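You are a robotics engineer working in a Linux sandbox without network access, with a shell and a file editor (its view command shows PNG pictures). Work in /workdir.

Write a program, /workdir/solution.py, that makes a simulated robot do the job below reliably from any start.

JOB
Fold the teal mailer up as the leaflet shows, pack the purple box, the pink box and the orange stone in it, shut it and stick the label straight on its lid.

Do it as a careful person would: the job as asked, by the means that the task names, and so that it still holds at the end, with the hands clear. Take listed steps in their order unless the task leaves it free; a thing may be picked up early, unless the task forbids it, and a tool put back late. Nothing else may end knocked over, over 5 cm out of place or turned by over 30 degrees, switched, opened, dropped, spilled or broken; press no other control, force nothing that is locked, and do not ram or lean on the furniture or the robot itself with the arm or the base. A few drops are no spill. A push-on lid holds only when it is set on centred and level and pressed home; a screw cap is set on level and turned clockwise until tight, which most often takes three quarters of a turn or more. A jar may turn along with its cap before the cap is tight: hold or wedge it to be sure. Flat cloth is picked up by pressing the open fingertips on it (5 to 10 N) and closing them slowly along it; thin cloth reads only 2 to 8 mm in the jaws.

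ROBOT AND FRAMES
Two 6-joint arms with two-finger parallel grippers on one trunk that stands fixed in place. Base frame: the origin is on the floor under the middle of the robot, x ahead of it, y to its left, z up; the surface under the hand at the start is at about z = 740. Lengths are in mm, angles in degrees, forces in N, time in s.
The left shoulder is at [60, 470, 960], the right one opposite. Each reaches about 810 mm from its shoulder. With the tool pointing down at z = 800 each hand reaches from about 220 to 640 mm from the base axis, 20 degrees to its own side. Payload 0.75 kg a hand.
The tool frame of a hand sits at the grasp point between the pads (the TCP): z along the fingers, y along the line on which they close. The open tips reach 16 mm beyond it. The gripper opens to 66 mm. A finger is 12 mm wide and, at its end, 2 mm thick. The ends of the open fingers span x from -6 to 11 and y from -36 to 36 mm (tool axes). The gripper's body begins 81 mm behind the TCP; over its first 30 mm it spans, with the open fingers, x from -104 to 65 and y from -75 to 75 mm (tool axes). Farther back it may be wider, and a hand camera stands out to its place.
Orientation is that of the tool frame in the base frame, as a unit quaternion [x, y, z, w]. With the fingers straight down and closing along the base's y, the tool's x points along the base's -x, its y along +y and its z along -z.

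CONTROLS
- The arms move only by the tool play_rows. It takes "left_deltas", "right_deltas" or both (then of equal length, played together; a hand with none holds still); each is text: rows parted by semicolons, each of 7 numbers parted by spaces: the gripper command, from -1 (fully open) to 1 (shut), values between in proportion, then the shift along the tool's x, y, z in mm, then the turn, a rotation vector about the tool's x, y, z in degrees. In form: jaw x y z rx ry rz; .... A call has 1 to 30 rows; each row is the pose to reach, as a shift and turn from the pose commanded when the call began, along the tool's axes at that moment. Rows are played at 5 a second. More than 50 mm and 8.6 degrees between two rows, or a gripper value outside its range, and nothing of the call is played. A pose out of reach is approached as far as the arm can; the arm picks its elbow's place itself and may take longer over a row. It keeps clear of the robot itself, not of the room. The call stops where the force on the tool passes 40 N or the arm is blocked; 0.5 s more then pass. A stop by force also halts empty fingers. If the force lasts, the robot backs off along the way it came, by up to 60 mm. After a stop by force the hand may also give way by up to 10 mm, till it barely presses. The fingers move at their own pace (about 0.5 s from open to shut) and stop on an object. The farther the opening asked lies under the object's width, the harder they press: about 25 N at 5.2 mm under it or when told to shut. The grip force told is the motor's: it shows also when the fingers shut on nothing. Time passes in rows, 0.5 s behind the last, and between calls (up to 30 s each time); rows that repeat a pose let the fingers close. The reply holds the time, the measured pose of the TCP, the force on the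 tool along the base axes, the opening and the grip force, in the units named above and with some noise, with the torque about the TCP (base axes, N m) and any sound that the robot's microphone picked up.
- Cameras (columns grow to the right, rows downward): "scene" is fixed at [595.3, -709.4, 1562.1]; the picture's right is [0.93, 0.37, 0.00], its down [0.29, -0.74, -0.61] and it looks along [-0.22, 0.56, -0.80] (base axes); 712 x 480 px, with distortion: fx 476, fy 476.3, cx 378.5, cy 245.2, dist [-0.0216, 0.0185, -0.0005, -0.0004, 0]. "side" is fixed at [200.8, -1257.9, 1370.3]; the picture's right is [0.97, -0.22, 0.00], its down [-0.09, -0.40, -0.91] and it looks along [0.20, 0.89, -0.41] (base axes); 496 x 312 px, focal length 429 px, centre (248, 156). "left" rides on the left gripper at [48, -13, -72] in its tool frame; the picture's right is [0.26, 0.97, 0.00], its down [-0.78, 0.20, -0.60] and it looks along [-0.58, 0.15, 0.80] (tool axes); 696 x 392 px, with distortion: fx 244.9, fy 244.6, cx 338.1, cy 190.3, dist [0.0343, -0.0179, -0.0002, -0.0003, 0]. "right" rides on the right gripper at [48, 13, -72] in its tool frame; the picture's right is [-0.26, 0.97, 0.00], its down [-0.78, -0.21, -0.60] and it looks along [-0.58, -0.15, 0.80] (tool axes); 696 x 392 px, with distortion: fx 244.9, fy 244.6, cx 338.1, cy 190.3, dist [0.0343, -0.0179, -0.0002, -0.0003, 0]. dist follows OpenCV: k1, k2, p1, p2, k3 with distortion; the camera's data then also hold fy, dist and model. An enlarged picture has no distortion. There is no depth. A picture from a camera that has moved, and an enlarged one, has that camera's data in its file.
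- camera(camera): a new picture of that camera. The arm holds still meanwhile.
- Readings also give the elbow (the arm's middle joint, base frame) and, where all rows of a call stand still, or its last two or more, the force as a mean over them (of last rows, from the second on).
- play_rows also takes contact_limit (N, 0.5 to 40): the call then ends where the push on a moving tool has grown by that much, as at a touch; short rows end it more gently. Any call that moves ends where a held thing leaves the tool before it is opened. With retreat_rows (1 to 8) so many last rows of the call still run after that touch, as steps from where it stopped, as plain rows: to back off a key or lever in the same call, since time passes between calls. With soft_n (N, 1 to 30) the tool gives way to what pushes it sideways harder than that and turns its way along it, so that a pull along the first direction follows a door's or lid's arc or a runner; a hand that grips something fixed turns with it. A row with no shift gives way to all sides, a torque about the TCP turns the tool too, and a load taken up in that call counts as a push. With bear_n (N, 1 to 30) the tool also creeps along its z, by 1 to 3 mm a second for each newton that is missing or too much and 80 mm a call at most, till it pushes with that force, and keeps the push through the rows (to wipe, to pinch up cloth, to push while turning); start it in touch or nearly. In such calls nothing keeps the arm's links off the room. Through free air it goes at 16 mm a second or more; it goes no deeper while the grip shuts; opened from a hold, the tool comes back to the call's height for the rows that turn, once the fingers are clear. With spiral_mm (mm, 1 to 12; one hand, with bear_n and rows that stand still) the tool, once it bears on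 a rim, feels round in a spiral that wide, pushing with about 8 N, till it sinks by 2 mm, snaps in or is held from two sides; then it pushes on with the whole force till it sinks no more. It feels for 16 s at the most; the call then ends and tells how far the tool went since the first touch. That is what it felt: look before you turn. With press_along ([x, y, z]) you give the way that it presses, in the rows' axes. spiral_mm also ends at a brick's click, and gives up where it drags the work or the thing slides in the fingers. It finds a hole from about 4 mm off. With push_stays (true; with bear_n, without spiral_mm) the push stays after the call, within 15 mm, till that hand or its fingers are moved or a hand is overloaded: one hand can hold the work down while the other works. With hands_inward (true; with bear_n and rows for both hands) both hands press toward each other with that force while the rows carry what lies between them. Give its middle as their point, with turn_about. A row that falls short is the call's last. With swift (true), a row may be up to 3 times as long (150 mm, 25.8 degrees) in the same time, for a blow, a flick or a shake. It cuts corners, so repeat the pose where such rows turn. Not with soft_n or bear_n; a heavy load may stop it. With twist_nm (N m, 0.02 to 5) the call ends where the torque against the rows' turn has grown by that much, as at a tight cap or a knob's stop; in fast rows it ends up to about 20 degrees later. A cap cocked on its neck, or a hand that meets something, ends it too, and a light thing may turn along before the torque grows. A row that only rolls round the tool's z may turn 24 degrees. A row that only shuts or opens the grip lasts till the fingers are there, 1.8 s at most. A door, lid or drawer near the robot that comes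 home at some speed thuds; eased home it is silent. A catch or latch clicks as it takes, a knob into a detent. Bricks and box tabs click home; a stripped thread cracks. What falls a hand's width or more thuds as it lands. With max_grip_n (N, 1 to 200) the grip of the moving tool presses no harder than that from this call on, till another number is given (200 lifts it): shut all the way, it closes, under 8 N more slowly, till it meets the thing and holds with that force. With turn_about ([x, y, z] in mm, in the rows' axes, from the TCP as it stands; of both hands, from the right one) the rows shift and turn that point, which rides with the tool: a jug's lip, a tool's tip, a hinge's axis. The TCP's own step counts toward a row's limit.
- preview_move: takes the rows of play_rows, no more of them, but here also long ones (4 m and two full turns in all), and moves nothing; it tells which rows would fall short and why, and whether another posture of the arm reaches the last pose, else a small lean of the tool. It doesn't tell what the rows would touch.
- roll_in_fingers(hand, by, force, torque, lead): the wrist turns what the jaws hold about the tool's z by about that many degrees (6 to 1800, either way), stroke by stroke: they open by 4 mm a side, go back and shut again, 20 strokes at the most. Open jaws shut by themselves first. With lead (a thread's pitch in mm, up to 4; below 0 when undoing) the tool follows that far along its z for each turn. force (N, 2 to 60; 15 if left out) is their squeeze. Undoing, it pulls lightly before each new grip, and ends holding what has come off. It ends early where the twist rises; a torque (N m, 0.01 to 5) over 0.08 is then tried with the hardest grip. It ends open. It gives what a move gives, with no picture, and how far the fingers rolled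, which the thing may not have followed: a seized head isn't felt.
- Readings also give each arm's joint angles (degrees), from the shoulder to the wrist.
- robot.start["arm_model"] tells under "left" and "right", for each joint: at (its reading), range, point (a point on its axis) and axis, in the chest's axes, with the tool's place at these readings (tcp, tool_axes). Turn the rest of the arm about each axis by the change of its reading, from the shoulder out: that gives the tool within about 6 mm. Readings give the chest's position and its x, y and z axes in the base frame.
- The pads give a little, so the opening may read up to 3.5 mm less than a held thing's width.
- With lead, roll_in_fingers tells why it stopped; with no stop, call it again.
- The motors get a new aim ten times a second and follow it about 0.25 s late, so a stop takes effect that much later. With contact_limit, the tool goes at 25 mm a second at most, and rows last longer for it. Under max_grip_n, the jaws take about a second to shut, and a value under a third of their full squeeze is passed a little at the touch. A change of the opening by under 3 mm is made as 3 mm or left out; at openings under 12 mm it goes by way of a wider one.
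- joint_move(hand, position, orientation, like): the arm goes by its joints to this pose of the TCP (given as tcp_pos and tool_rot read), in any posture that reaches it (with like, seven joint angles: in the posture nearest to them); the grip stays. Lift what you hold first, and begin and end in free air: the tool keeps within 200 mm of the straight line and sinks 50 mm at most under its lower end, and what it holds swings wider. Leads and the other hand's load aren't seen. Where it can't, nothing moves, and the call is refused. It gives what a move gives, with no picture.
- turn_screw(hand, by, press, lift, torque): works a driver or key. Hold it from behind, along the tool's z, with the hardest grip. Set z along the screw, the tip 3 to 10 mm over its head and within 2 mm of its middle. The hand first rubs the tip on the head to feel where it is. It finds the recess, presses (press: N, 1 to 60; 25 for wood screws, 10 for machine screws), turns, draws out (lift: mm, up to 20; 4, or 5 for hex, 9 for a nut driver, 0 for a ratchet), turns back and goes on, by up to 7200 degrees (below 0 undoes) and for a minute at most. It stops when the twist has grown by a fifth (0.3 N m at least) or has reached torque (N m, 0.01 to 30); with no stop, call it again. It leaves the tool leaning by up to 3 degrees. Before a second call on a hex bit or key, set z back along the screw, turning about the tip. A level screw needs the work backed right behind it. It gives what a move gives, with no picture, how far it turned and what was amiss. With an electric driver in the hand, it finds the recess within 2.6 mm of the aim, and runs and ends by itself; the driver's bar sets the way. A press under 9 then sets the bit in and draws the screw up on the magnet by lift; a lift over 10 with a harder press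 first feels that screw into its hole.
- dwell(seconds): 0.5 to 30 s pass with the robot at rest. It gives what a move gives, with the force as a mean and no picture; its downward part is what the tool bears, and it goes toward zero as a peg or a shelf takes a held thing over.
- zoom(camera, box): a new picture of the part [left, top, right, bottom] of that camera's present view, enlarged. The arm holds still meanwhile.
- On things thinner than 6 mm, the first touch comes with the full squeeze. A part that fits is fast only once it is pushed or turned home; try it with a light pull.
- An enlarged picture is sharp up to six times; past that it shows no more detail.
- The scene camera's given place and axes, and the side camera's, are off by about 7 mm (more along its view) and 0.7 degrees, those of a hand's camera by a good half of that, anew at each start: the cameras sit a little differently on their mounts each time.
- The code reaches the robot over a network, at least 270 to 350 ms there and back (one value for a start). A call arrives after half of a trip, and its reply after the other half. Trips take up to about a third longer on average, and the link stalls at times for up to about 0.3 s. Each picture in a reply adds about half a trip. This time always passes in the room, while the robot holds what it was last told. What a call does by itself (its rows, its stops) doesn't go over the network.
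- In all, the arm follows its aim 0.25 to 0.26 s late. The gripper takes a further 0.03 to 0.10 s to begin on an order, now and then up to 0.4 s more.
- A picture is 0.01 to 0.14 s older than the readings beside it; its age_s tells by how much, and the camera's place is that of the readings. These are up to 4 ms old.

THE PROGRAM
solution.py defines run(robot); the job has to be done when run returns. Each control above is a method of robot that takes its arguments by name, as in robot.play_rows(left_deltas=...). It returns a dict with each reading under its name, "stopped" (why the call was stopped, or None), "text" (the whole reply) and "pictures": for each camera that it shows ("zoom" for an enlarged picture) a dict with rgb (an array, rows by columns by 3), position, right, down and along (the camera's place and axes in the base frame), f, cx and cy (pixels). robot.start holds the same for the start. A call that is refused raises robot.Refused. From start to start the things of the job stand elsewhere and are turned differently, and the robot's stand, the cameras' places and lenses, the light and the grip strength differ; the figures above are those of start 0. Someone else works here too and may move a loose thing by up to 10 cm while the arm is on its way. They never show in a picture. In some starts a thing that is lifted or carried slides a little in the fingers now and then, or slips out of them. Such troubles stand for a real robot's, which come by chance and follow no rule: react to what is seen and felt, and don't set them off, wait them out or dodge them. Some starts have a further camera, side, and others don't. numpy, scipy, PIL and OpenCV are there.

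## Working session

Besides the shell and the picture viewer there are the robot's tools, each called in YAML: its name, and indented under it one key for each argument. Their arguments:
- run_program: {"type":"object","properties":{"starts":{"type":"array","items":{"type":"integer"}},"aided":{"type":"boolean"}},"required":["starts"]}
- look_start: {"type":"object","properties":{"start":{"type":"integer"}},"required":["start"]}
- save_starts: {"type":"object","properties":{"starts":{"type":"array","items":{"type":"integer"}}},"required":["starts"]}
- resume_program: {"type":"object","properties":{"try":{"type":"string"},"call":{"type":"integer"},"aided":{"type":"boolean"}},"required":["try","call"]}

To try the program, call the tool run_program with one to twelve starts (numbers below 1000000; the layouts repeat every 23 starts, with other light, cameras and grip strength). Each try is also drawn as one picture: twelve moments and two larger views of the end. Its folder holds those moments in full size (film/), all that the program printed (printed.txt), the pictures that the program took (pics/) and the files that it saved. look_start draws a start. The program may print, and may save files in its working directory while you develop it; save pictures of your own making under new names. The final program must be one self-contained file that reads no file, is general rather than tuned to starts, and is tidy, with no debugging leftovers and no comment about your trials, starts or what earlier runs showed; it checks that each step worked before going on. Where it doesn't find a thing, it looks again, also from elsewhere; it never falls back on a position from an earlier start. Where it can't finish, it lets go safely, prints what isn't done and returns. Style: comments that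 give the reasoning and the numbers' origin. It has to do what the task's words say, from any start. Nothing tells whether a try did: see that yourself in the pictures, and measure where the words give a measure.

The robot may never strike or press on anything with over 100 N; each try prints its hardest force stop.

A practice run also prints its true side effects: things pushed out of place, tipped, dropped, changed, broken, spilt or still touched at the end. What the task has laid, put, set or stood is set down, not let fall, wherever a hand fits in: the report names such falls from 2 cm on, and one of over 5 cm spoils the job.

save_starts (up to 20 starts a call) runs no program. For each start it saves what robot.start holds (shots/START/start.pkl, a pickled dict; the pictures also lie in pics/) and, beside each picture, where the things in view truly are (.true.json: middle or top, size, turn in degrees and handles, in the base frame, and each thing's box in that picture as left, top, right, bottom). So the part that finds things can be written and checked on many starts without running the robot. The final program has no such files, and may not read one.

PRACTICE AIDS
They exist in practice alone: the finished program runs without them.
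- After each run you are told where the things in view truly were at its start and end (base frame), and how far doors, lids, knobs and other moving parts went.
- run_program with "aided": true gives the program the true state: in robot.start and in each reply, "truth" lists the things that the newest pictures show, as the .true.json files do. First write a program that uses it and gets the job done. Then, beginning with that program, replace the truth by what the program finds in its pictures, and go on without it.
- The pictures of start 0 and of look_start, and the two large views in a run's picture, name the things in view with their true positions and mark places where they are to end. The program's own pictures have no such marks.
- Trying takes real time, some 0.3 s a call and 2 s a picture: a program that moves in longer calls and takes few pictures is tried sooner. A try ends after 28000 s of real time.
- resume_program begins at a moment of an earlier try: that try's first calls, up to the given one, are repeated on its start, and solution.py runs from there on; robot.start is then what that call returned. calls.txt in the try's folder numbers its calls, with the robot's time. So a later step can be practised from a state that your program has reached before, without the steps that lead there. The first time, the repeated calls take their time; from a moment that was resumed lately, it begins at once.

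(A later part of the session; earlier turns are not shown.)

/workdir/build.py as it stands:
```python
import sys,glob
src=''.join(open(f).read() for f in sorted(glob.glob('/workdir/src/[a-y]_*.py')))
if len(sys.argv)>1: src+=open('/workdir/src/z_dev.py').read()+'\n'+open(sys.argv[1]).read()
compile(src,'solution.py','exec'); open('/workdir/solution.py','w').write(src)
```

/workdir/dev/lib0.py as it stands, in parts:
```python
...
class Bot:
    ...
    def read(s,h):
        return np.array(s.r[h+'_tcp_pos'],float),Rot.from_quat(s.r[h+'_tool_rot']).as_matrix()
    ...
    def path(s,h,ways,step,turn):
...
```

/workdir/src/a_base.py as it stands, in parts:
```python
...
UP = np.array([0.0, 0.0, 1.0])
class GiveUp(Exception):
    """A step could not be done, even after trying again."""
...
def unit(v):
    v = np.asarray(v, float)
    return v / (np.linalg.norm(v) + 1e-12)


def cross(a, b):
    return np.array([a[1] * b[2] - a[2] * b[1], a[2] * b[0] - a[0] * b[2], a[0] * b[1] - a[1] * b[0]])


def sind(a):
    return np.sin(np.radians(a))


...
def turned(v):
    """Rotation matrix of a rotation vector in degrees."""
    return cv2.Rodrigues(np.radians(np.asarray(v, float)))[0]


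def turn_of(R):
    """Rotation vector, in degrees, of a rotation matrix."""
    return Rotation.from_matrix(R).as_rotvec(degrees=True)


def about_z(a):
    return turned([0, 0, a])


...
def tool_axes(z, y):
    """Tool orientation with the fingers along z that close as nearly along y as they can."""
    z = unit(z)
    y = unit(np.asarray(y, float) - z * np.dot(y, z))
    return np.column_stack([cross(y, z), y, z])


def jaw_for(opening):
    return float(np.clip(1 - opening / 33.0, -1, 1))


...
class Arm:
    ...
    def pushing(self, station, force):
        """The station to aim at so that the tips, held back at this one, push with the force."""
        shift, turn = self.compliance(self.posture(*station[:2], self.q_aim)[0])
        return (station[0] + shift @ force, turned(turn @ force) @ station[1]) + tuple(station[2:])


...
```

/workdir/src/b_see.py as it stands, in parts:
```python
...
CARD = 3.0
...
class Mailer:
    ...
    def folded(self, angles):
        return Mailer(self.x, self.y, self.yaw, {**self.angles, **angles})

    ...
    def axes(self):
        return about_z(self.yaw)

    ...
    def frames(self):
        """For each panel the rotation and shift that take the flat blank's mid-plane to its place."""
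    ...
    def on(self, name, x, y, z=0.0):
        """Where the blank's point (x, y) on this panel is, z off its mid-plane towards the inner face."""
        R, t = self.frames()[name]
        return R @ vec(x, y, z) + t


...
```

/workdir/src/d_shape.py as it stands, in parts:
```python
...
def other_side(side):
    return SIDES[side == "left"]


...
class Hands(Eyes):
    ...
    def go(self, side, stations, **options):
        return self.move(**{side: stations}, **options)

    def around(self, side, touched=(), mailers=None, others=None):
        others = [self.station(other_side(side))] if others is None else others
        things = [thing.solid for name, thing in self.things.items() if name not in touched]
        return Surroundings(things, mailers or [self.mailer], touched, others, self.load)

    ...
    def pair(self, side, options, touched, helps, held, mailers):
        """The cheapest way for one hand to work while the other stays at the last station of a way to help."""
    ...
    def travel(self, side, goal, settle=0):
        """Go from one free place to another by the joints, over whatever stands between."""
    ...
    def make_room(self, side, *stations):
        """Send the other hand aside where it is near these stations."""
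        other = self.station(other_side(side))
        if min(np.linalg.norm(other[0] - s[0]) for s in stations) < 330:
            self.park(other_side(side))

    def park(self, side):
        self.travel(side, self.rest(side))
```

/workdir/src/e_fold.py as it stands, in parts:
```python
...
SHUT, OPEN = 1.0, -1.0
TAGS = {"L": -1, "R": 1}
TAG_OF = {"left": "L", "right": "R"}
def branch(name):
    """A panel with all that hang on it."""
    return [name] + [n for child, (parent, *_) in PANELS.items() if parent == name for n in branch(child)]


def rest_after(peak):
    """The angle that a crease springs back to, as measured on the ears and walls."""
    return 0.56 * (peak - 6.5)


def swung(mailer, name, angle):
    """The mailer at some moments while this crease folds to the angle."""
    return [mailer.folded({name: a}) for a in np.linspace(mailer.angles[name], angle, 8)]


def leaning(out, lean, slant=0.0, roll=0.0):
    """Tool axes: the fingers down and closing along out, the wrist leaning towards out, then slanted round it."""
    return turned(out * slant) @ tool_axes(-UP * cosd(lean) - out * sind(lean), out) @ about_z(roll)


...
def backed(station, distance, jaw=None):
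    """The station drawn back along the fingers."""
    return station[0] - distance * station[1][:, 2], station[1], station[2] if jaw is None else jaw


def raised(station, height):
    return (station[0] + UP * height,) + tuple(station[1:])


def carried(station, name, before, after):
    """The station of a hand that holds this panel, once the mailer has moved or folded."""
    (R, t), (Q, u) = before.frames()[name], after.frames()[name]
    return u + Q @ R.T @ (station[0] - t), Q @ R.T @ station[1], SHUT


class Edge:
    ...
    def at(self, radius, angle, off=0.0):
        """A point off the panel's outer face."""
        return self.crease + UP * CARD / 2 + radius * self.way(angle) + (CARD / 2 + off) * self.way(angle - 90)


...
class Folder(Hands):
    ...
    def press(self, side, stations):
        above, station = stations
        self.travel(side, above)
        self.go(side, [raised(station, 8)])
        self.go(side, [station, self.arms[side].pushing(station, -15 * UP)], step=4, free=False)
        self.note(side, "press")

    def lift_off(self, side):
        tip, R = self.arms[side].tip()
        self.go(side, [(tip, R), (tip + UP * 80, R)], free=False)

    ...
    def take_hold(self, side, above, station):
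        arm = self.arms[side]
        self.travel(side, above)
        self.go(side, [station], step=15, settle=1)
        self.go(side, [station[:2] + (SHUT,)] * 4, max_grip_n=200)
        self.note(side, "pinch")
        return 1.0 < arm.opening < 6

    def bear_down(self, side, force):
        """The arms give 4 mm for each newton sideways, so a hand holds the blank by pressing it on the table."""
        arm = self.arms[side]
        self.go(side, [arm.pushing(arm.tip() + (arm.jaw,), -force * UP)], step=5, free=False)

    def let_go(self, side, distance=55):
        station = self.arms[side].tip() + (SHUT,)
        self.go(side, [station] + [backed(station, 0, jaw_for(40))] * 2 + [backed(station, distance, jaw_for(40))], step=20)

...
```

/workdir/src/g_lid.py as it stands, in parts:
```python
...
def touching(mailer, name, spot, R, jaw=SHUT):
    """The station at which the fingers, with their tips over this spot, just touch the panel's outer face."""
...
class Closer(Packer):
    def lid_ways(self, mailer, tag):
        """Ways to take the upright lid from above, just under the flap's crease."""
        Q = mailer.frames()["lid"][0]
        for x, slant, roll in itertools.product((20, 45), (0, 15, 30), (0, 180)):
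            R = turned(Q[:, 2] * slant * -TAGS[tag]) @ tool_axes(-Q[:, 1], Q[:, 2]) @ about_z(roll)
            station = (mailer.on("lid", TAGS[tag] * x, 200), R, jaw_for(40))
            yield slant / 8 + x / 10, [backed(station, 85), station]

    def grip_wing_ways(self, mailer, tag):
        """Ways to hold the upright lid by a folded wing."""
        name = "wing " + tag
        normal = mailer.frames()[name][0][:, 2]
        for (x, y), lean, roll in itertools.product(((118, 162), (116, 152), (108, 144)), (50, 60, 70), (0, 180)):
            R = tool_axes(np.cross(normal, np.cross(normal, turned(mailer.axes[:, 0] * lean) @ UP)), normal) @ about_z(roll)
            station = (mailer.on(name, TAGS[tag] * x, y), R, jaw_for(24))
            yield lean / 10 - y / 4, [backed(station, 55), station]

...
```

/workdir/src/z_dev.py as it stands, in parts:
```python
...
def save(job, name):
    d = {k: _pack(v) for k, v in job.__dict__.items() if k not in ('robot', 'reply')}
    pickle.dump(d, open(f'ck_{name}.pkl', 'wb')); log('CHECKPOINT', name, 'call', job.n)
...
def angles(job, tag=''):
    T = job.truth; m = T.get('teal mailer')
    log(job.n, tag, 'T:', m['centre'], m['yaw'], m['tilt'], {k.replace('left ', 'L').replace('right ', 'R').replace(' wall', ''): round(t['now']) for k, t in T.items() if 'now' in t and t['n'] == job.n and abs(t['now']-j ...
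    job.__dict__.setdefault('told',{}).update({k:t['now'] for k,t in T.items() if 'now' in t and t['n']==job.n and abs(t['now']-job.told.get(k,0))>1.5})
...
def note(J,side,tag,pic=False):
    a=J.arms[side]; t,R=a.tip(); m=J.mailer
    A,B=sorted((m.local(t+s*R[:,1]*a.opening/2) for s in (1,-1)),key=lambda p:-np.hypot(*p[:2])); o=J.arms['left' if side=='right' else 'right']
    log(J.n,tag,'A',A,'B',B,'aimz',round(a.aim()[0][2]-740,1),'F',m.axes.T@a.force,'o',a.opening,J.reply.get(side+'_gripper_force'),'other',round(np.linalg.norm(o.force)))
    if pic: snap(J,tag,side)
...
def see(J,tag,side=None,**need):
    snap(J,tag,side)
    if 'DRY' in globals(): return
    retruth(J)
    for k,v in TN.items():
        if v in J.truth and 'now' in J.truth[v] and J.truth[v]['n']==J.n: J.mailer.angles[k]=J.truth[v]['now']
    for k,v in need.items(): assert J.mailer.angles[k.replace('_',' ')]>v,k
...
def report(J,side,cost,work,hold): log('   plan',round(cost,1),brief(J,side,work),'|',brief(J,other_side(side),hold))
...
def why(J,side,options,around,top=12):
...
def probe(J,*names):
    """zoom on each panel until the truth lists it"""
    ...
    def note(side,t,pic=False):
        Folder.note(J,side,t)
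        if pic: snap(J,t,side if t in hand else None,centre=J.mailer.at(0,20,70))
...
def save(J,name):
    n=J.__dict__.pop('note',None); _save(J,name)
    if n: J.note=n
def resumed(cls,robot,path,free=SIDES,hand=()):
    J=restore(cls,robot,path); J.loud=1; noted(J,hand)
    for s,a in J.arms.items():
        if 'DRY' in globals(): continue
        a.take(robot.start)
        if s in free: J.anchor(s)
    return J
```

View /workdir/m.png

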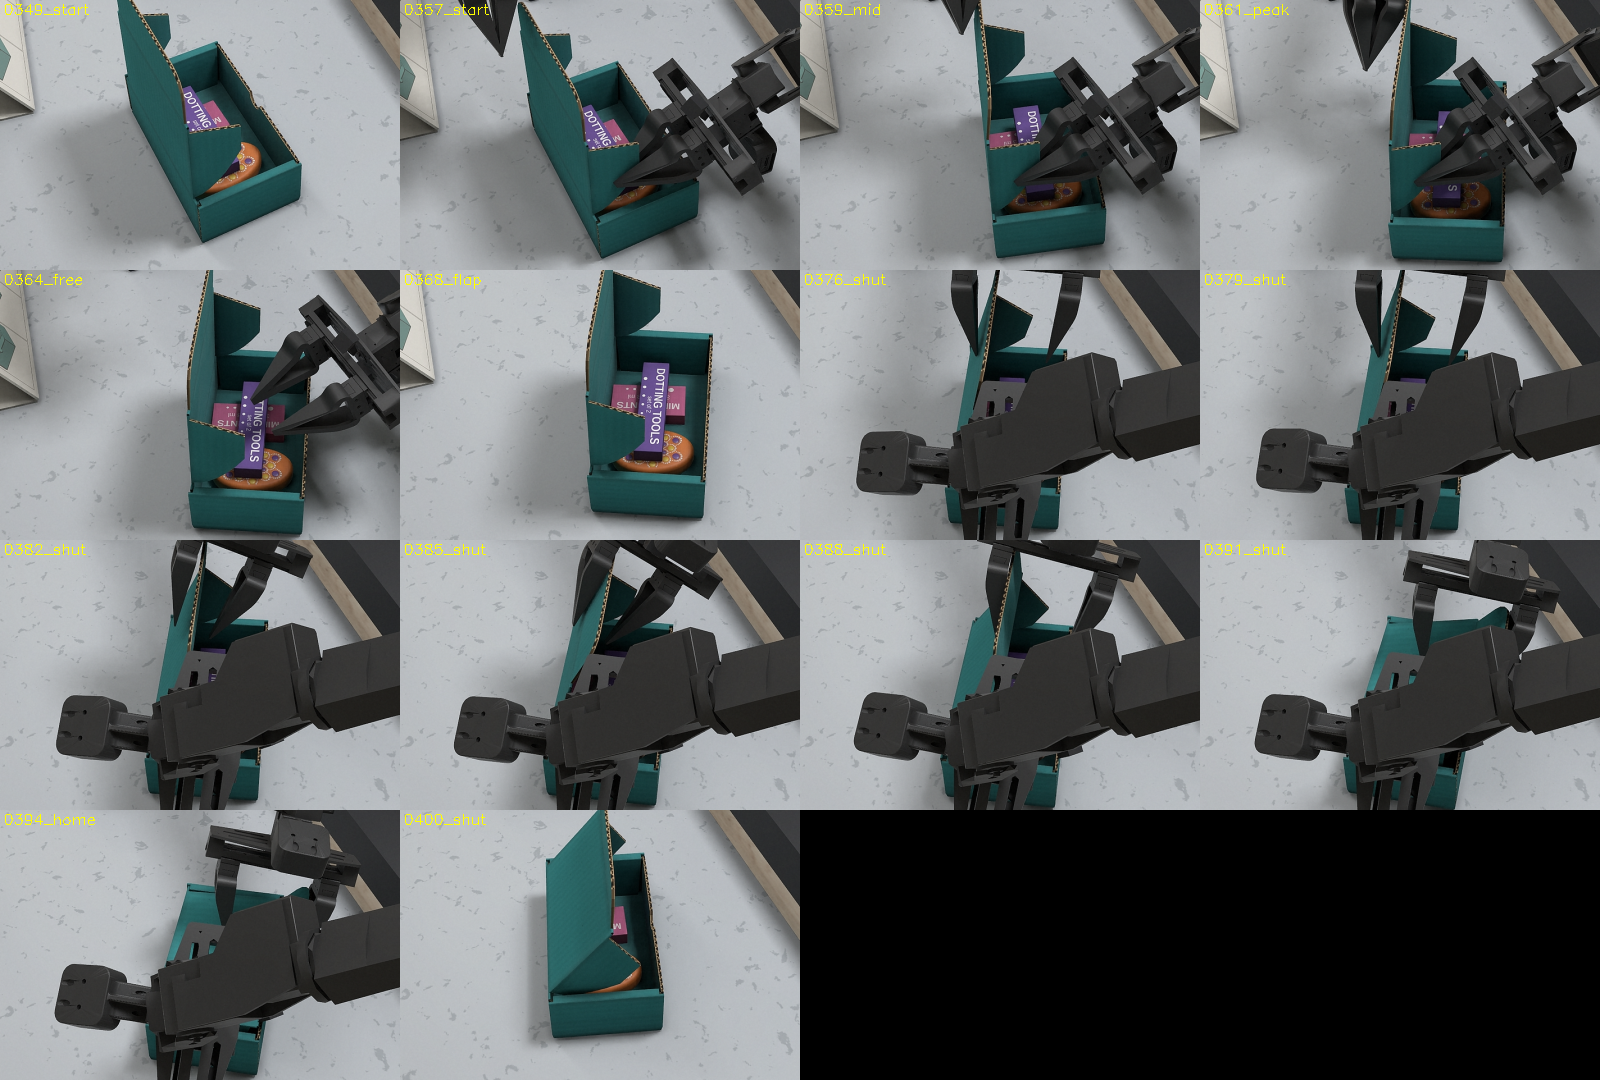

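```bash
cd /workdir && python3 - <<'E'
p='/workdir/src/g_lid.py'; s=open(p).read()
a=s.index('    def grip_wing_ways')
s=s[:a]+'''    def wing_ways(self, mailer, tag, peak):
        """Ways to push a wing round with the shut fingers, from behind the upright lid."""
        s, name = TAGS[tag], "wing " + tag
        for lean, slant, roll in itertools.product((25, 40), (15, 30, 45), range(0, 360, 45)):
            arc = [touching(mailer.folded({name: a}), name, (s * 120, 176), leaning(-mailer.axes[:, 1], np.interp(a, [0, 100], [5, lean]), -s * slant, roll))
                   for a in np.linspace(mailer.angles[name] - 20, peak, 16)]
            yield 0, [raised(arc[0], 50)] + arc

    def fold_wing(self, side, peak):
        """One hand holds the lid while the other folds a wing."""
        tag, holder = TAG_OF[side], other_side(side)
        name = "wing " + tag
        cost, work, hold = self.pair(side, self.wing_ways(self.mailer, tag, peak), [name], list(self.lid_ways(self.mailer, TAG_OF[holder])),
                                     ["lid", "flap"], swung(self.mailer, name, peak))
        if work is None:
            raise GiveUp(f"the hands have no room to fold the {name}")
        self.report(side, cost, work, hold)
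        above, *arc = work
        self.make_room(side, above)
        self.travel(side, above)
        self.take_hold(holder, *hold)
        self.bear_down(holder, 4)
        self.go(side, arc[:1], step=15)
        self.go(side, arc[1:], step=10, free=False)
        self.note(side, "peak", True)
        rest = rest_after(peak)
        back = arc[:int(len(arc) * (rest + 5) / (peak + 20)) - 1:-1]
        self.go(side, back + [backed(back[-1], 50)], step=15)
        self.mailer = self.mailer.folded({name: rest})
        self.let_go(holder, 85)

    def steady_ways(self, mailer, tag):
        """Ways to press the box on the table by the outer edge of a side wall."""
        s = TAGS[tag]
        for lean, roll in itertools.product((20, 30, 40), (0, 180)):
            station = (mailer.at(s * 91, -10, 62.5), leaning(s * mailer.axes[:, 0], lean, 0, roll), SHUT)
            yield abs(lean - 30) / 5, [raised(station, 50), station]

    def flap_ways(self, mailer, tag):
        """Ways to pinch the flap and bend it forward. The lid is left where it stands."""
        Q = mailer.frames()["flap"][0]
        for x, slant, roll, peak in itertools.product((10, 30), (0, 15, 30), (0, 180), (100, 90, 80)):
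            R = turned(Q[:, 2] * slant * -TAGS[tag]) @ tool_axes(-Q[:, 1], Q[:, 2]) @ about_z(roll)
            grip = (mailer.on("flap", TAGS[tag] * x, 228), R, jaw_for(40))
            arc = [carried(grip, "flap", mailer, mailer.folded({"flap": a})) for a in np.linspace(mailer.angles["flap"], peak, 9)[1:]]
            yield slant / 8 + (100 - peak), [backed(grip, 60), grip] + arc

    def steadied(self, side, ways, purpose):
        """Plan work on the lid, bring the hand to its start, and have the other hand press the box down."""
        tag = TAG_OF[other_side(side)]
        wall = [f"{name} {tag}" for name in ("outer", "top", "inner", "front ear", "back ear", "wing")]
        cost, work, hold = self.pair(side, ways(self.mailer, TAG_OF[side]), branch("lid"), list(self.steady_ways(self.mailer, tag)), wall, [self.mailer])
        if work is None:
            why(self, side, ways(self.mailer, TAG_OF[side]), self.around(side, branch("lid"), others=[]))
            raise GiveUp(f"the hands have no room to {purpose}")
        self.report(side, cost, work, hold)
        self.make_room(side, work[0])
        self.travel(side, work[0])
        self.press(other_side(side), hold)
        return work

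    def fold_flap(self, side):
        above, grip, *arc = self.steadied(side, self.flap_ways, "fold the flap")
        self.take_hold(side, above, grip)
        self.go(side, arc, turn=5, free=False)
        self.note(side, "peak", True); probe(self, "lid", "flap")
        self.go(side, arc[-2:3:-1], turn=5, free=False)
        self.let_go(side)
        self.mailer = self.mailer.folded({"flap": rest_after(np.linalg.norm(turn_of(arc[-1][1] @ grip[1].T)))})
        self.lift_off(other_side(side))

    def shut_ways(self, mailer, tag):
        """The near finger bends the flap down and in, so that it passes inside the front wall; the far one takes the lid home."""
        s, rear = TAGS[tag], mailer.axes[:, 1]
        for x, slant, roll in itertools.product((10, 30), (0, 15, 30), (0, 180)):
            def tips(lid, flap):
                shape = mailer.folded({"lid": lid, "flap": flap})
                return shape.on("flap", s * x, np.interp(flap, [80, 118], [252, 244]), -CARD / 2), shape.on("lid", s * x, 181, -CARD / 2)

            def station(near, far):
                across = unit(far - near)
                R = turned(across * s * slant) @ tool_axes(cross(across, mailer.axes[:, 0]), across) @ about_z(roll)
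                return (near + far) / 2 - R[:, 2] * 5 * sind(slant), R, jaw_for(np.linalg.norm(far - near))

            span = 66 * unit(rear + 0.1 * UP)
            stations = [station(tips(*a)[0], tips(*a)[0] + span) for a in ((0, mailer.angles["flap"] - 12), (4, 60), (14, 75), (28, 88), (40, 98))]
            stations += [station(*tips(*a)) for a in ((48, 108), (50, 118), (58, 118), (66, 114))]
            stations += [station(tips(lid, 90)[1] - 66 * unit(rear + 0.2 * UP), tips(lid, 90)[1]) for lid in (70, 80, 90)]
            yield slant / 8, [raised(stations[0], 35)] + stations

    def shut(self, side):
        arm = self.arms[side]
        above, *path = self.steadied(side, self.shut_ways, "shut the lid")
        self.go(side, path[:1], step=15)
        for part in (path[1:3], path[3:5], path[5:7], path[7:9], path[9:11], path[11:]):
            self.go(side, part, step=6, turn=3, free=False)
            self.note(side, "shut", True); probe(self, "lid", "flap")
        self.go(side, [arm.pushing(path[-1], -8 * UP)], step=4, free=False)
        self.note(side, "home", True); probe(self, "lid", "flap")
        self.go(side, [path[-1], raised(path[-1], 70)], step=10, free=False)
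        self.mailer = self.mailer.folded({"lid": 90, "flap": 90})
        self.lift_off(other_side(side))
'''
open(p,'w').write(s)
E
cat > x.py <<'E'
def run(robot):
    J=resumed(Closer,robot,'066_start22/ck_wings.pkl')
    see(J,'start')
    J.fold_flap('left'); see(J,'flap',flap=30); probe(J,'lid','flap'); save(J,'flap')
    J.shut('left'); J.park('left'); J.park('right'); see(J,'shut'); probe(J,'lid','flap'); save(J,'shut')
E
python3 build.py x.py && python3 dry.py 22 -v | cut -c1-200
```

```text
dry run ok
   plan 15.8 l room 25 at [-10.  51. 177.] z [0.5, 0.02, -0.87] x [-0.9, 0.0, -0.5] | r room 92 at [ 91. -10.  62.] z [-0.5, -0.0, -0.87] x [0.0, -1.0, -0.0]
351 press A [104.9 -19.   37.5] B [102.7 -19.1  38.5] aimz 38.0 F [-0.2  4.2  1.1] o 2.4 0.0 other 3
354 pinch A [-10.   51.8 176.9] B [-10.   49.4 176.9] aimz 176.9 F [ 1.8  2.8 -0.1] o 2.4 0.1 other 4
355 peak A [-10.   34.6 159.1] B [-10.   34.5 161.5] aimz 160.3 F [ 1.8  2.8 -0.1] o 2.4 0.1 other 4
CHECKPOINT flap call 360
   plan 48.8 l room 8 at [-11.  63. 200.] z [0.5, 0.09, -0.86] x [-0.9, 0.0, -0.5] | r room 91 at [ 91. -10.  62.] z [-0.64, 0.0, -0.77] x [0.0, -1.0, -0.0]
365 press A [104.8 -20.4  35.5] B [102.8 -20.4  36.9] aimz 36.2 F [-0.2  4.2  1.1] o 2.4 0.0 other 3
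367 shut A [-11.3  53.4 168.5] B [-11.2 -12.3 162. ] aimz 165.2 F [ 1.8  2.8 -0.1] o 65.99999999993432 0.1 other 4
369 shut A [-11.3 -38.1 113. ] B [-11.3  27.6 119.6] aimz 116.3 F [ 1.8  2.8 -0.1] o 65.99999999993432 0.1 other 4
371 shut A [-11.2 -33.7  95.3] B [-11.3  -1.1 108. ] aimz 101.6 F [ 1.8  2.8 -0.1] o 35.04574616604194 0.1 other 4
373 shut A [-11.3 -42.4  69.3] B [-11.3 -12.3  91.3] aimz 80.3 F [ 1.8  2.8 -0.1] o 37.343122278802525 0.1 other 4
375 shut A [-11.3 -81.5  62.5] B [-11.3 -16.8  75.4] aimz 68.9 F [ 1.8  2.8 -0.1] o 65.99999999993531 0.1 other 4
377 shut A [-11.3 -82.8  50.3] B [-11.3 -18.1  63.2] aimz 56.8 F [ 1.8  2.8 -0.1] o 65.99999999993531 0.1 other 4
379 home A [-19.2 -87.6  36.5] B [-18.3 -22.7  48.4] aimz 42.5 F [ 1.8  2.8 -0.1] o 65.99999999993531 0.1 other 4
CHECKPOINT shut call 385
```

```bash
cd /workdir && sed -i 's/span = 66 \* unit(rear + 0.1 \* UP)/span = 66 * unit(rear + 0.3 * UP)/' src/g_lid.py && python3 build.py x.py && python3 dry.py 22 -v | cut -c1-200 | grep -v " A "
```

```text
dry run ok
   plan 15.8 l room 25 at [-10.  51. 177.] z [0.5, 0.02, -0.87] x [-0.9, 0.0, -0.5] | r room 92 at [ 91. -10.  62.] z [-0.5, -0.0, -0.87] x [0.0, -1.0, -0.0]
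CHECKPOINT flap call 360
   plan 28.3 l room 29 at [-30.  62. 205.] z [0.26, 0.28, -0.93] x [-1.0, 0.1, -0.2] | r room 91 at [ 91. -10.  62.] z [-0.64, 0.0, -0.77] x [0.0, -1.0, -0.0]
CHECKPOINT shut call 385
```

resume_program:
  try: "066_start22"
  call: 346
  aided: true

```text
start 22: the program ran to its end; ended at 947 s after 52 calls; force stops 1, the hardest at 40 N; side effects: none; picture: runs/068_start22/film.png
truly, at the start (base frame, mm): teal mailer middle [352.0, -22.0, 741.0], turned -92.0 degrees; purple box middle [481.0, 242.0, 748.0], turned -166.0 degrees; teal mailer inside top [356.0, -22.0, 743.0], turned -92.0 degrees; pink box middle [259.0, -388.0, 748.0], turned -93.0 degrees; orange stone middle [404.0, -512.0, 749.0], turned -100.0 degrees; label middle [342.0, -363.0, 815.0], turned -90.0 degrees; label feeder middle [379.0, -364.0, 777.0], turned -90.0 degrees; teal mailer right inner wall middle [347.0, -209.0, 741.0], turned to 0.0 degrees (shut 90.0, open 0.0); teal mailer front wall middle [271.0, -20.0, 741.0], turned to -0.0 degrees (shut 90.0, open 0.0); teal mailer right wall top middle [348.0, -177.0, 741.0], turned to 0.0 degrees (shut 90.0, open 0.0); teal mailer left front ear middle [275.0, 93.0, 741.0], turned to -0.0 degrees (shut 90.0, open 0.0); teal mailer left outer wall middle [355.0, 100.0, 741.0], turned to -0.0 degrees (shut 90.0, open 0.0); teal mailer right outer wall middle [349.0, -145.0, 741.0], turned to -0.0 degrees (shut 90.0, open 0.0); teal mailer left wall top middle [356.0, 133.0, 741.0], turned to 0.0 degrees (shut 90.0, open 0.0); teal mailer right front ear middle [269.0, -133.0, 741.0], turned to -0.0 degrees (shut 90.0, open 0.0); teal mailer back wall middle [434.0, -24.0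, 741.0], turned to -0.0 degrees (shut 90.0, open 0.0)
truly, at the end (base frame, mm): teal mailer middle [408.0, 4.0, 741.0], turned -82.0 degrees; purple box middle [414.0, -6.0, 768.0], turned 98.0 degrees; teal mailer inside top [412.0, 4.0, 743.0], turned -82.0 degrees; pink box middle [423.0, -26.0, 751.0], turned 9.0 degrees; orange stone middle [404.0, 37.0, 752.0], turned 101.0 degrees; label middle [342.0, -363.0, 815.0], turned -90.0 degrees; label feeder middle [379.0, -364.0, 777.0], turned -90.0 degrees; teal mailer left lid wing middle [408.0, 86.0, 837.0], turned to 90.5 degrees (shut 90.0, open 0.0); teal mailer left wall top middle [396.0, 93.0, 799.0], turned to 93.0 degrees (shut 90.0, open 0.0); teal mailer right lid wing middle [430.0, -75.0, 837.0], turned to 91.1 degrees (shut 90.0, open 0.0); teal mailer left outer wall middle [395.0, 97.0, 771.0], turned to 89.5 degrees (shut 90.0, open 0.0); teal mailer right wall top middle [420.0, -86.0, 799.0], turned to 94.2 degrees (shut 90.0, open 0.0); teal mailer left inner wall middle [396.0, 90.0, 771.0], turned to 86.3 degrees (shut 90.0, open 0.0); teal mailer left back ear middle [425.0, 97.0, 769.0], turned to 89.5 degrees (shut 90.0, open 0.0); teal mailer right outer wall middle [420.0, -89.0, 771.0], turned to 89.5 degrees (shut 90.0, open 0.0); mailer leaflet middle [668.0, -341.0, 873.0], turned -94.0 degrees
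truly, parts that move: teal mailer right inner wall turns from 90 (shut) to 0 (open) degrees: 0 at the start, 0 to 85.5 on the way, 85.1 at the end; teal mailer front wall turns from 90 (shut) to 0 (open) degrees: -0 at the start, -0 to 89.5 on the way, 89.4 at the end; teal mailer right wall top turns from 90 (shut) to 0 (open) degrees: 0 at the start, 0 to 94.2 on the way, 94.2 at the end; teal mailer left front ear turns from 90 (shut) to 0 (open) degrees: -0 at the start, -0 to -0 on the way, -0 at the end; teal mailer left outer wall turns from 90 (shut) to 0 (open) degrees: -0 at the start, -0 to 89.5 on the way, 89.5 at the end; teal mailer right outer wall turns from 90 (shut) to 0 (open) degrees: -0 at the start, -0 to 90 on the way, 89.5 at the end; teal mailer left wall top turns from 90 (shut) to 0 (open) degrees: 0 at the start, 0 to 93.1 on the way, 93 at the end; teal mailer right front ear turns from 90 (shut) to 0 (open) degrees: -0 at the start, -0 to 89.4 on the way, 89.4 at the end
```

```bash
cd /workdir && W=260 ./L 4 400; cat x.py; cat src/g_lid.py
```

```text
/workdir/runs/068_start22
349 start T: [426.0, 1.0, 741.0] -84.0 0 {}
   plan 15.8 l room 25 at [-10.  51. 177.] z [0.5, 0.02, -0.87] x [-0.9, 0.0, -0.5] | r room 92 at [ 91. -10.  62.] z [-0.5, -0.0, -0.87] x [0.0, -1.0, -0.0]
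353 press A [ 91.2 -11.6  60.3] B [ 91.2 -11.6  60.3] aimz 38.0 F [-2.6  0.9 22.4] o 0.0 20.5 other 5
356 pinch A [ -8.7  52.5 178. ] B [ -8.7  50.7 178. ] aimz 176.9 F [-4.8 -3.5  0.5] o 1.8 29.3 other 22
357 peak A [ -8.2  30.9 160.8] B [ -8.2  30.8 162.8] aimz 160.3 F [-5.3 -3.1  4.5] o 2.0 28.5 other 20
358 peak T: [425.0, 1.0, 742.0] -84.0 0 {'lid': 3, 'tuck flap': 87}
     {'lid': 2.6, 'flap': 87.3}
363 flap T: [426.0, 2.0, 741.0] -83.0 0 {'tuck flap': 46}
     {'lid': 1.3, 'flap': 45.9}
CHECKPOINT flap call 364
   plan 27.8 l room 30 at [-30.  63. 206.] z [0.26, 0.28, -0.93] x [-1.0, 0.1, -0.2] | r room 90 at [ 91. -10.  62.] z [-0.64, 0.0, -0.77] x [0.0, -1.0, -0.0]
369 press A [ 91.9 -11.1  61. ] B [ 91.9 -11.1  61. ] aimz 35.9 F [-0.6 -1.2 24.4] o 0.0 22.2 other 8
371 shut A [-30.9  54.7 184.6] B [-30.5  -8.2 165.1] aimz 170.5 F [6.4 5.7 1.9] o 65.8 0.0 other 24
372 shut T: [426.0, 2.0, 741.0] -83.0 0 {'back': 91, 'lid': 12, 'tuck flap': 72}
     {'lid': 12.0, 'flap': 71.7}
374 shut A [-29.5 -38.2 114.2] B [-29.5  25.1 133.2] aimz 121.5 F [-0.6  0.3  5.1] o 66.0 0.1 other 23
375 shut T: [426.0, 2.0, 741.0] -83.0 0 {'lid': 38, 'tuck flap': 99}
     {'lid': 37.6, 'flap': 98.7}
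377 shut A [-27.  -34.6  98.9] B [-27.   -2.6 111.5] aimz 100.8 F [ 5.7  2.4 -0.5] o 34.4 3.5 other 24
378 shut T: [426.0, 2.0, 741.0] -83.0 0 {'lid': 47, 'tuck flap': 116}
     {'lid': 46.6, 'flap': 116.0}
380 shut A [-26.1 -46.3  71.2] B [-26.1 -15.6  93.6] aimz 79.6 F [ 1.8 -2.1  4.8] o 38.0 3.1 other 24
381 shut T: [426.0, 2.0, 741.0] -83.0 0 {'lid': 63, 'tuck flap': 111}
     {'lid': 63.5, 'flap': 110.5}
383 shut A [-28.5 -54.3  92.3] B [-28.9   9.7 109.2] aimz 68.0 F [-10.6  -0.5  30.8] o 66.2 1.3 other 22
384 shut T: [426.0, 2.0, 741.0] -83.0 0 {'lid': 43, 'tuck flap': 61}
     {'lid': 42.6, 'flap': 61.3}
  ! 386 ['stops so far: 1, the hardest at 40 N', 'stopped in row 3 (left hand): the force on the tool passed its limit at 40 N (the readings are from after the stop); the commanded pose is now the measured one'] {}
386 shut A [-28.3 -49.2  92.9] B [-28.4  14.3 110.9] aimz 101.9 F [-3.5 -2.2  3.2] o 66.0 0.2 other 5
387 shut T: [426.0, 2.0, 741.0] -83.0 0 {'tuck flap': 66}
     {'lid': 40.8, 'flap': 65.9}
  ! 389 ['stops so far: 1, the hardest at 40 N'] {}
389 home A [-26.7 -50.9  90.3] B [-27.3  12.8 108.4] aimz 43.3 F [-13.8  -4.1  34.7] o 66.2 0.7 other 1
390 home T: [426.0, 1.0, 742.0] -83.0 0 {'tuck flap': 64}
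     {'lid': 42.5, 'flap': 64.0}
  ! 392 ['stops so far: 1, the hardest at 40 N'] {}
  ! 393 ['stops so far: 1, the hardest at 40 N'] {}
  ! 394 ['stops so far: 1, the hardest at 40 N'] {}
  ! 395 ['stops so far: 1, the hardest at 40 N'] {}
396 shut T: [408.0, 4.0, 741.0] -82.0 0 {}
     {'lid': '-', 'flap': '-'}
CHECKPOINT shut call 398
def run(robot):
    J=resumed(Closer,robot,'066_start22/ck_wings.pkl')
    see(J,'start')
    J.fold_flap('left'); see(J,'flap',flap=30); probe(J,'lid','flap'); save(J,'flap')
    J.shut('left'); J.park('left'); J.park('right'); see(J,'shut'); probe(J,'lid','flap'); save(J,'shut')


# ---------------------------------------------------------------- the lid

def touching(mailer, name, spot, R, jaw=SHUT):
    """The station at which the fingers, with their tips over this spot, just touch the panel's outer face."""
    Q, t = mailer.frames()[name]
    finger = FINGER.points + (0, 16.5 * (1 - jaw), 0)
    local = np.vstack([finger, finger * (1, -1, 1)]) @ R.T @ Q + (*spot, 0)
    depth = local[inside(PANELS[name][3], local[:, :2]), 2].max()
    return t + Q @ vec(*spot, -CARD / 2 - depth), R, jaw


class Closer(Packer):
    def lid_ways(self, mailer, tag):
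        """Ways to take the upright lid from above, just under the flap's crease."""
        Q = mailer.frames()["lid"][0]
        for x, slant, roll in itertools.product((20, 45), (0, 15, 30), (0, 180)):
            R = turned(Q[:, 2] * slant * -TAGS[tag]) @ tool_axes(-Q[:, 1], Q[:, 2]) @ about_z(roll)
            station = (mailer.on("lid", TAGS[tag] * x, 200), R, jaw_for(40))
            yield slant / 8 + x / 10, [backed(station, 85), station]

    def wing_ways(self, mailer, tag, peak):
        """Ways to push a wing round with the shut fingers, from behind the upright lid."""
        s, name = TAGS[tag], "wing " + tag
        for lean, slant, roll in itertools.product((25, 40), (15, 30, 45), range(0, 360, 45)):
            arc = [touching(mailer.folded({name: a}), name, (s * 120, 176), leaning(-mailer.axes[:, 1], np.interp(a, [0, 100], [5, lean]), -s * slant, roll))
                   for a in np.linspace(mailer.angles[name] - 20, peak, 16)]
            yield 0, [raised(arc[0], 50)] + arc

    def fold_wing(self, side, peak):
        """One hand holds the lid while the other folds a wing."""
        tag, holder = TAG_OF[side], other_side(side)
        name = "wing " + tag
        cost, work, hold = self.pair(side, self.wing_ways(self.mailer, tag, peak), [name], list(self.lid_ways(self.mailer, TAG_OF[holder])),
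                                     ["lid", "flap"], swung(self.mailer, name, peak))
        if work is None:
            raise GiveUp(f"the hands have no room to fold the {name}")
        self.report(side, cost, work, hold)
        above, *arc = work
        self.make_room(side, above)
        self.travel(side, above)
        self.take_hold(holder, *hold)
        self.bear_down(holder, 4)
        self.go(side, arc[:1], step=15)
        self.go(side, arc[1:], step=10, free=False)
        self.note(side, "peak", True)
        rest = rest_after(peak)
        back = arc[:int(len(arc) * (rest + 5) / (peak + 20)) - 1:-1]
        self.go(side, back + [backed(back[-1], 50)], step=15)
        self.mailer = self.mailer.folded({name: rest})
        self.let_go(holder, 85)

    def steady_ways(self, mailer, tag):
        """Ways to press the box on the table by the outer edge of a side wall."""
        s = TAGS[tag]
        for lean, roll in itertools.product((20, 30, 40), (0, 180)):
            station = (mailer.at(s * 91, -10, 62.5), leaning(s * mailer.axes[:, 0], lean, 0, roll), SHUT)
            yield abs(lean - 30) / 5, [raised(station, 50), station]

    def flap_ways(self, mailer, tag):
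        """Ways to pinch the flap and bend it forward. The lid is left where it stands."""
        Q = mailer.frames()["flap"][0]
        for x, slant, roll, peak in itertools.product((10, 30), (0, 15, 30), (0, 180), (100, 90, 80)):
            R = turned(Q[:, 2] * slant * -TAGS[tag]) @ tool_axes(-Q[:, 1], Q[:, 2]) @ about_z(roll)
            grip = (mailer.on("flap", TAGS[tag] * x, 228), R, jaw_for(40))
            arc = [carried(grip, "flap", mailer, mailer.folded({"flap": a})) for a in np.linspace(mailer.angles["flap"], peak, 9)[1:]]
            yield slant / 8 + (100 - peak), [backed(grip, 60), grip] + arc

    def steadied(self, side, ways, purpose):
        """Plan work on the lid, bring the hand to its start, and have the other hand press the box down."""
        tag = TAG_OF[other_side(side)]
        wall = [f"{name} {tag}" for name in ("outer", "top", "inner", "front ear", "back ear", "wing")]
        cost, work, hold = self.pair(side, ways(self.mailer, TAG_OF[side]), branch("lid"), list(self.steady_ways(self.mailer, tag)), wall, [self.mailer])
        if work is None:
            why(self, side, ways(self.mailer, TAG_OF[side]), self.around(side, branch("lid"), others=[]))
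            raise GiveUp(f"the hands have no room to {purpose}")
        self.report(side, cost, work, hold)
        self.make_room(side, work[0])
        self.travel(side, work[0])
        self.press(other_side(side), hold)
        return work

    def fold_flap(self, side):
        above, grip, *arc = self.steadied(side, self.flap_ways, "fold the flap")
        self.take_hold(side, above, grip)
        self.go(side, arc, turn=5, free=False)
        self.note(side, "peak", True); probe(self, "lid", "flap")
        self.go(side, arc[-2:3:-1], turn=5, free=False)
        self.let_go(side)
        self.mailer = self.mailer.folded({"flap": rest_after(np.linalg.norm(turn_of(arc[-1][1] @ grip[1].T)))})
        self.lift_off(other_side(side))

    def shut_ways(self, mailer, tag):
        """The near finger bends the flap down and in, so that it passes inside the front wall; the far one takes the lid home."""
        s, rear = TAGS[tag], mailer.axes[:, 1]
        for x, slant, roll in itertools.product((10, 30), (0, 15, 30), (0, 180)):
            def tips(lid, flap):
                shape = mailer.folded({"lid": lid, "flap": flap})
                return shape.on("flap", s * x, np.interp(flap, [80, 118], [252, 244]), -CARD / 2), shape.on("lid", s * x, 181, -CARD / 2)

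            def station(near, far):
                across = unit(far - near)
                R = turned(across * s * slant) @ tool_axes(cross(across, mailer.axes[:, 0]), across) @ about_z(roll)
                return (near + far) / 2 - R[:, 2] * 5 * sind(slant), R, jaw_for(np.linalg.norm(far - near))

            span = 66 * unit(rear + 0.3 * UP)
            stations = [station(tips(*a)[0], tips(*a)[0] + span) for a in ((0, mailer.angles["flap"] - 12), (4, 60), (14, 75), (28, 88), (40, 98))]
            stations += [station(*tips(*a)) for a in ((48, 108), (50, 118), (58, 118), (66, 114))]
            stations += [station(tips(lid, 90)[1] - 66 * unit(rear + 0.2 * UP), tips(lid, 90)[1]) for lid in (70, 80, 90)]
            yield slant / 8, [raised(stations[0], 35)] + stations

    def shut(self, side):
        arm = self.arms[side]
        above, *path = self.steadied(side, self.shut_ways, "shut the lid")
        self.go(side, path[:1], step=15)
        for part in (path[1:3], path[3:5], path[5:7], path[7:9], path[9:11], path[11:]):
            self.go(side, part, step=6, turn=3, free=False)
            self.note(side, "shut", True); probe(self, "lid", "flap")
        self.go(side, [arm.pushing(path[-1], -8 * UP)], step=4, free=False)
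        self.note(side, "home", True); probe(self, "lid", "flap")
        self.go(side, [path[-1], raised(path[-1], 70)], step=10, free=False)
        self.mailer = self.mailer.folded({"lid": 90, "flap": 90})
        self.lift_off(other_side(side))
```

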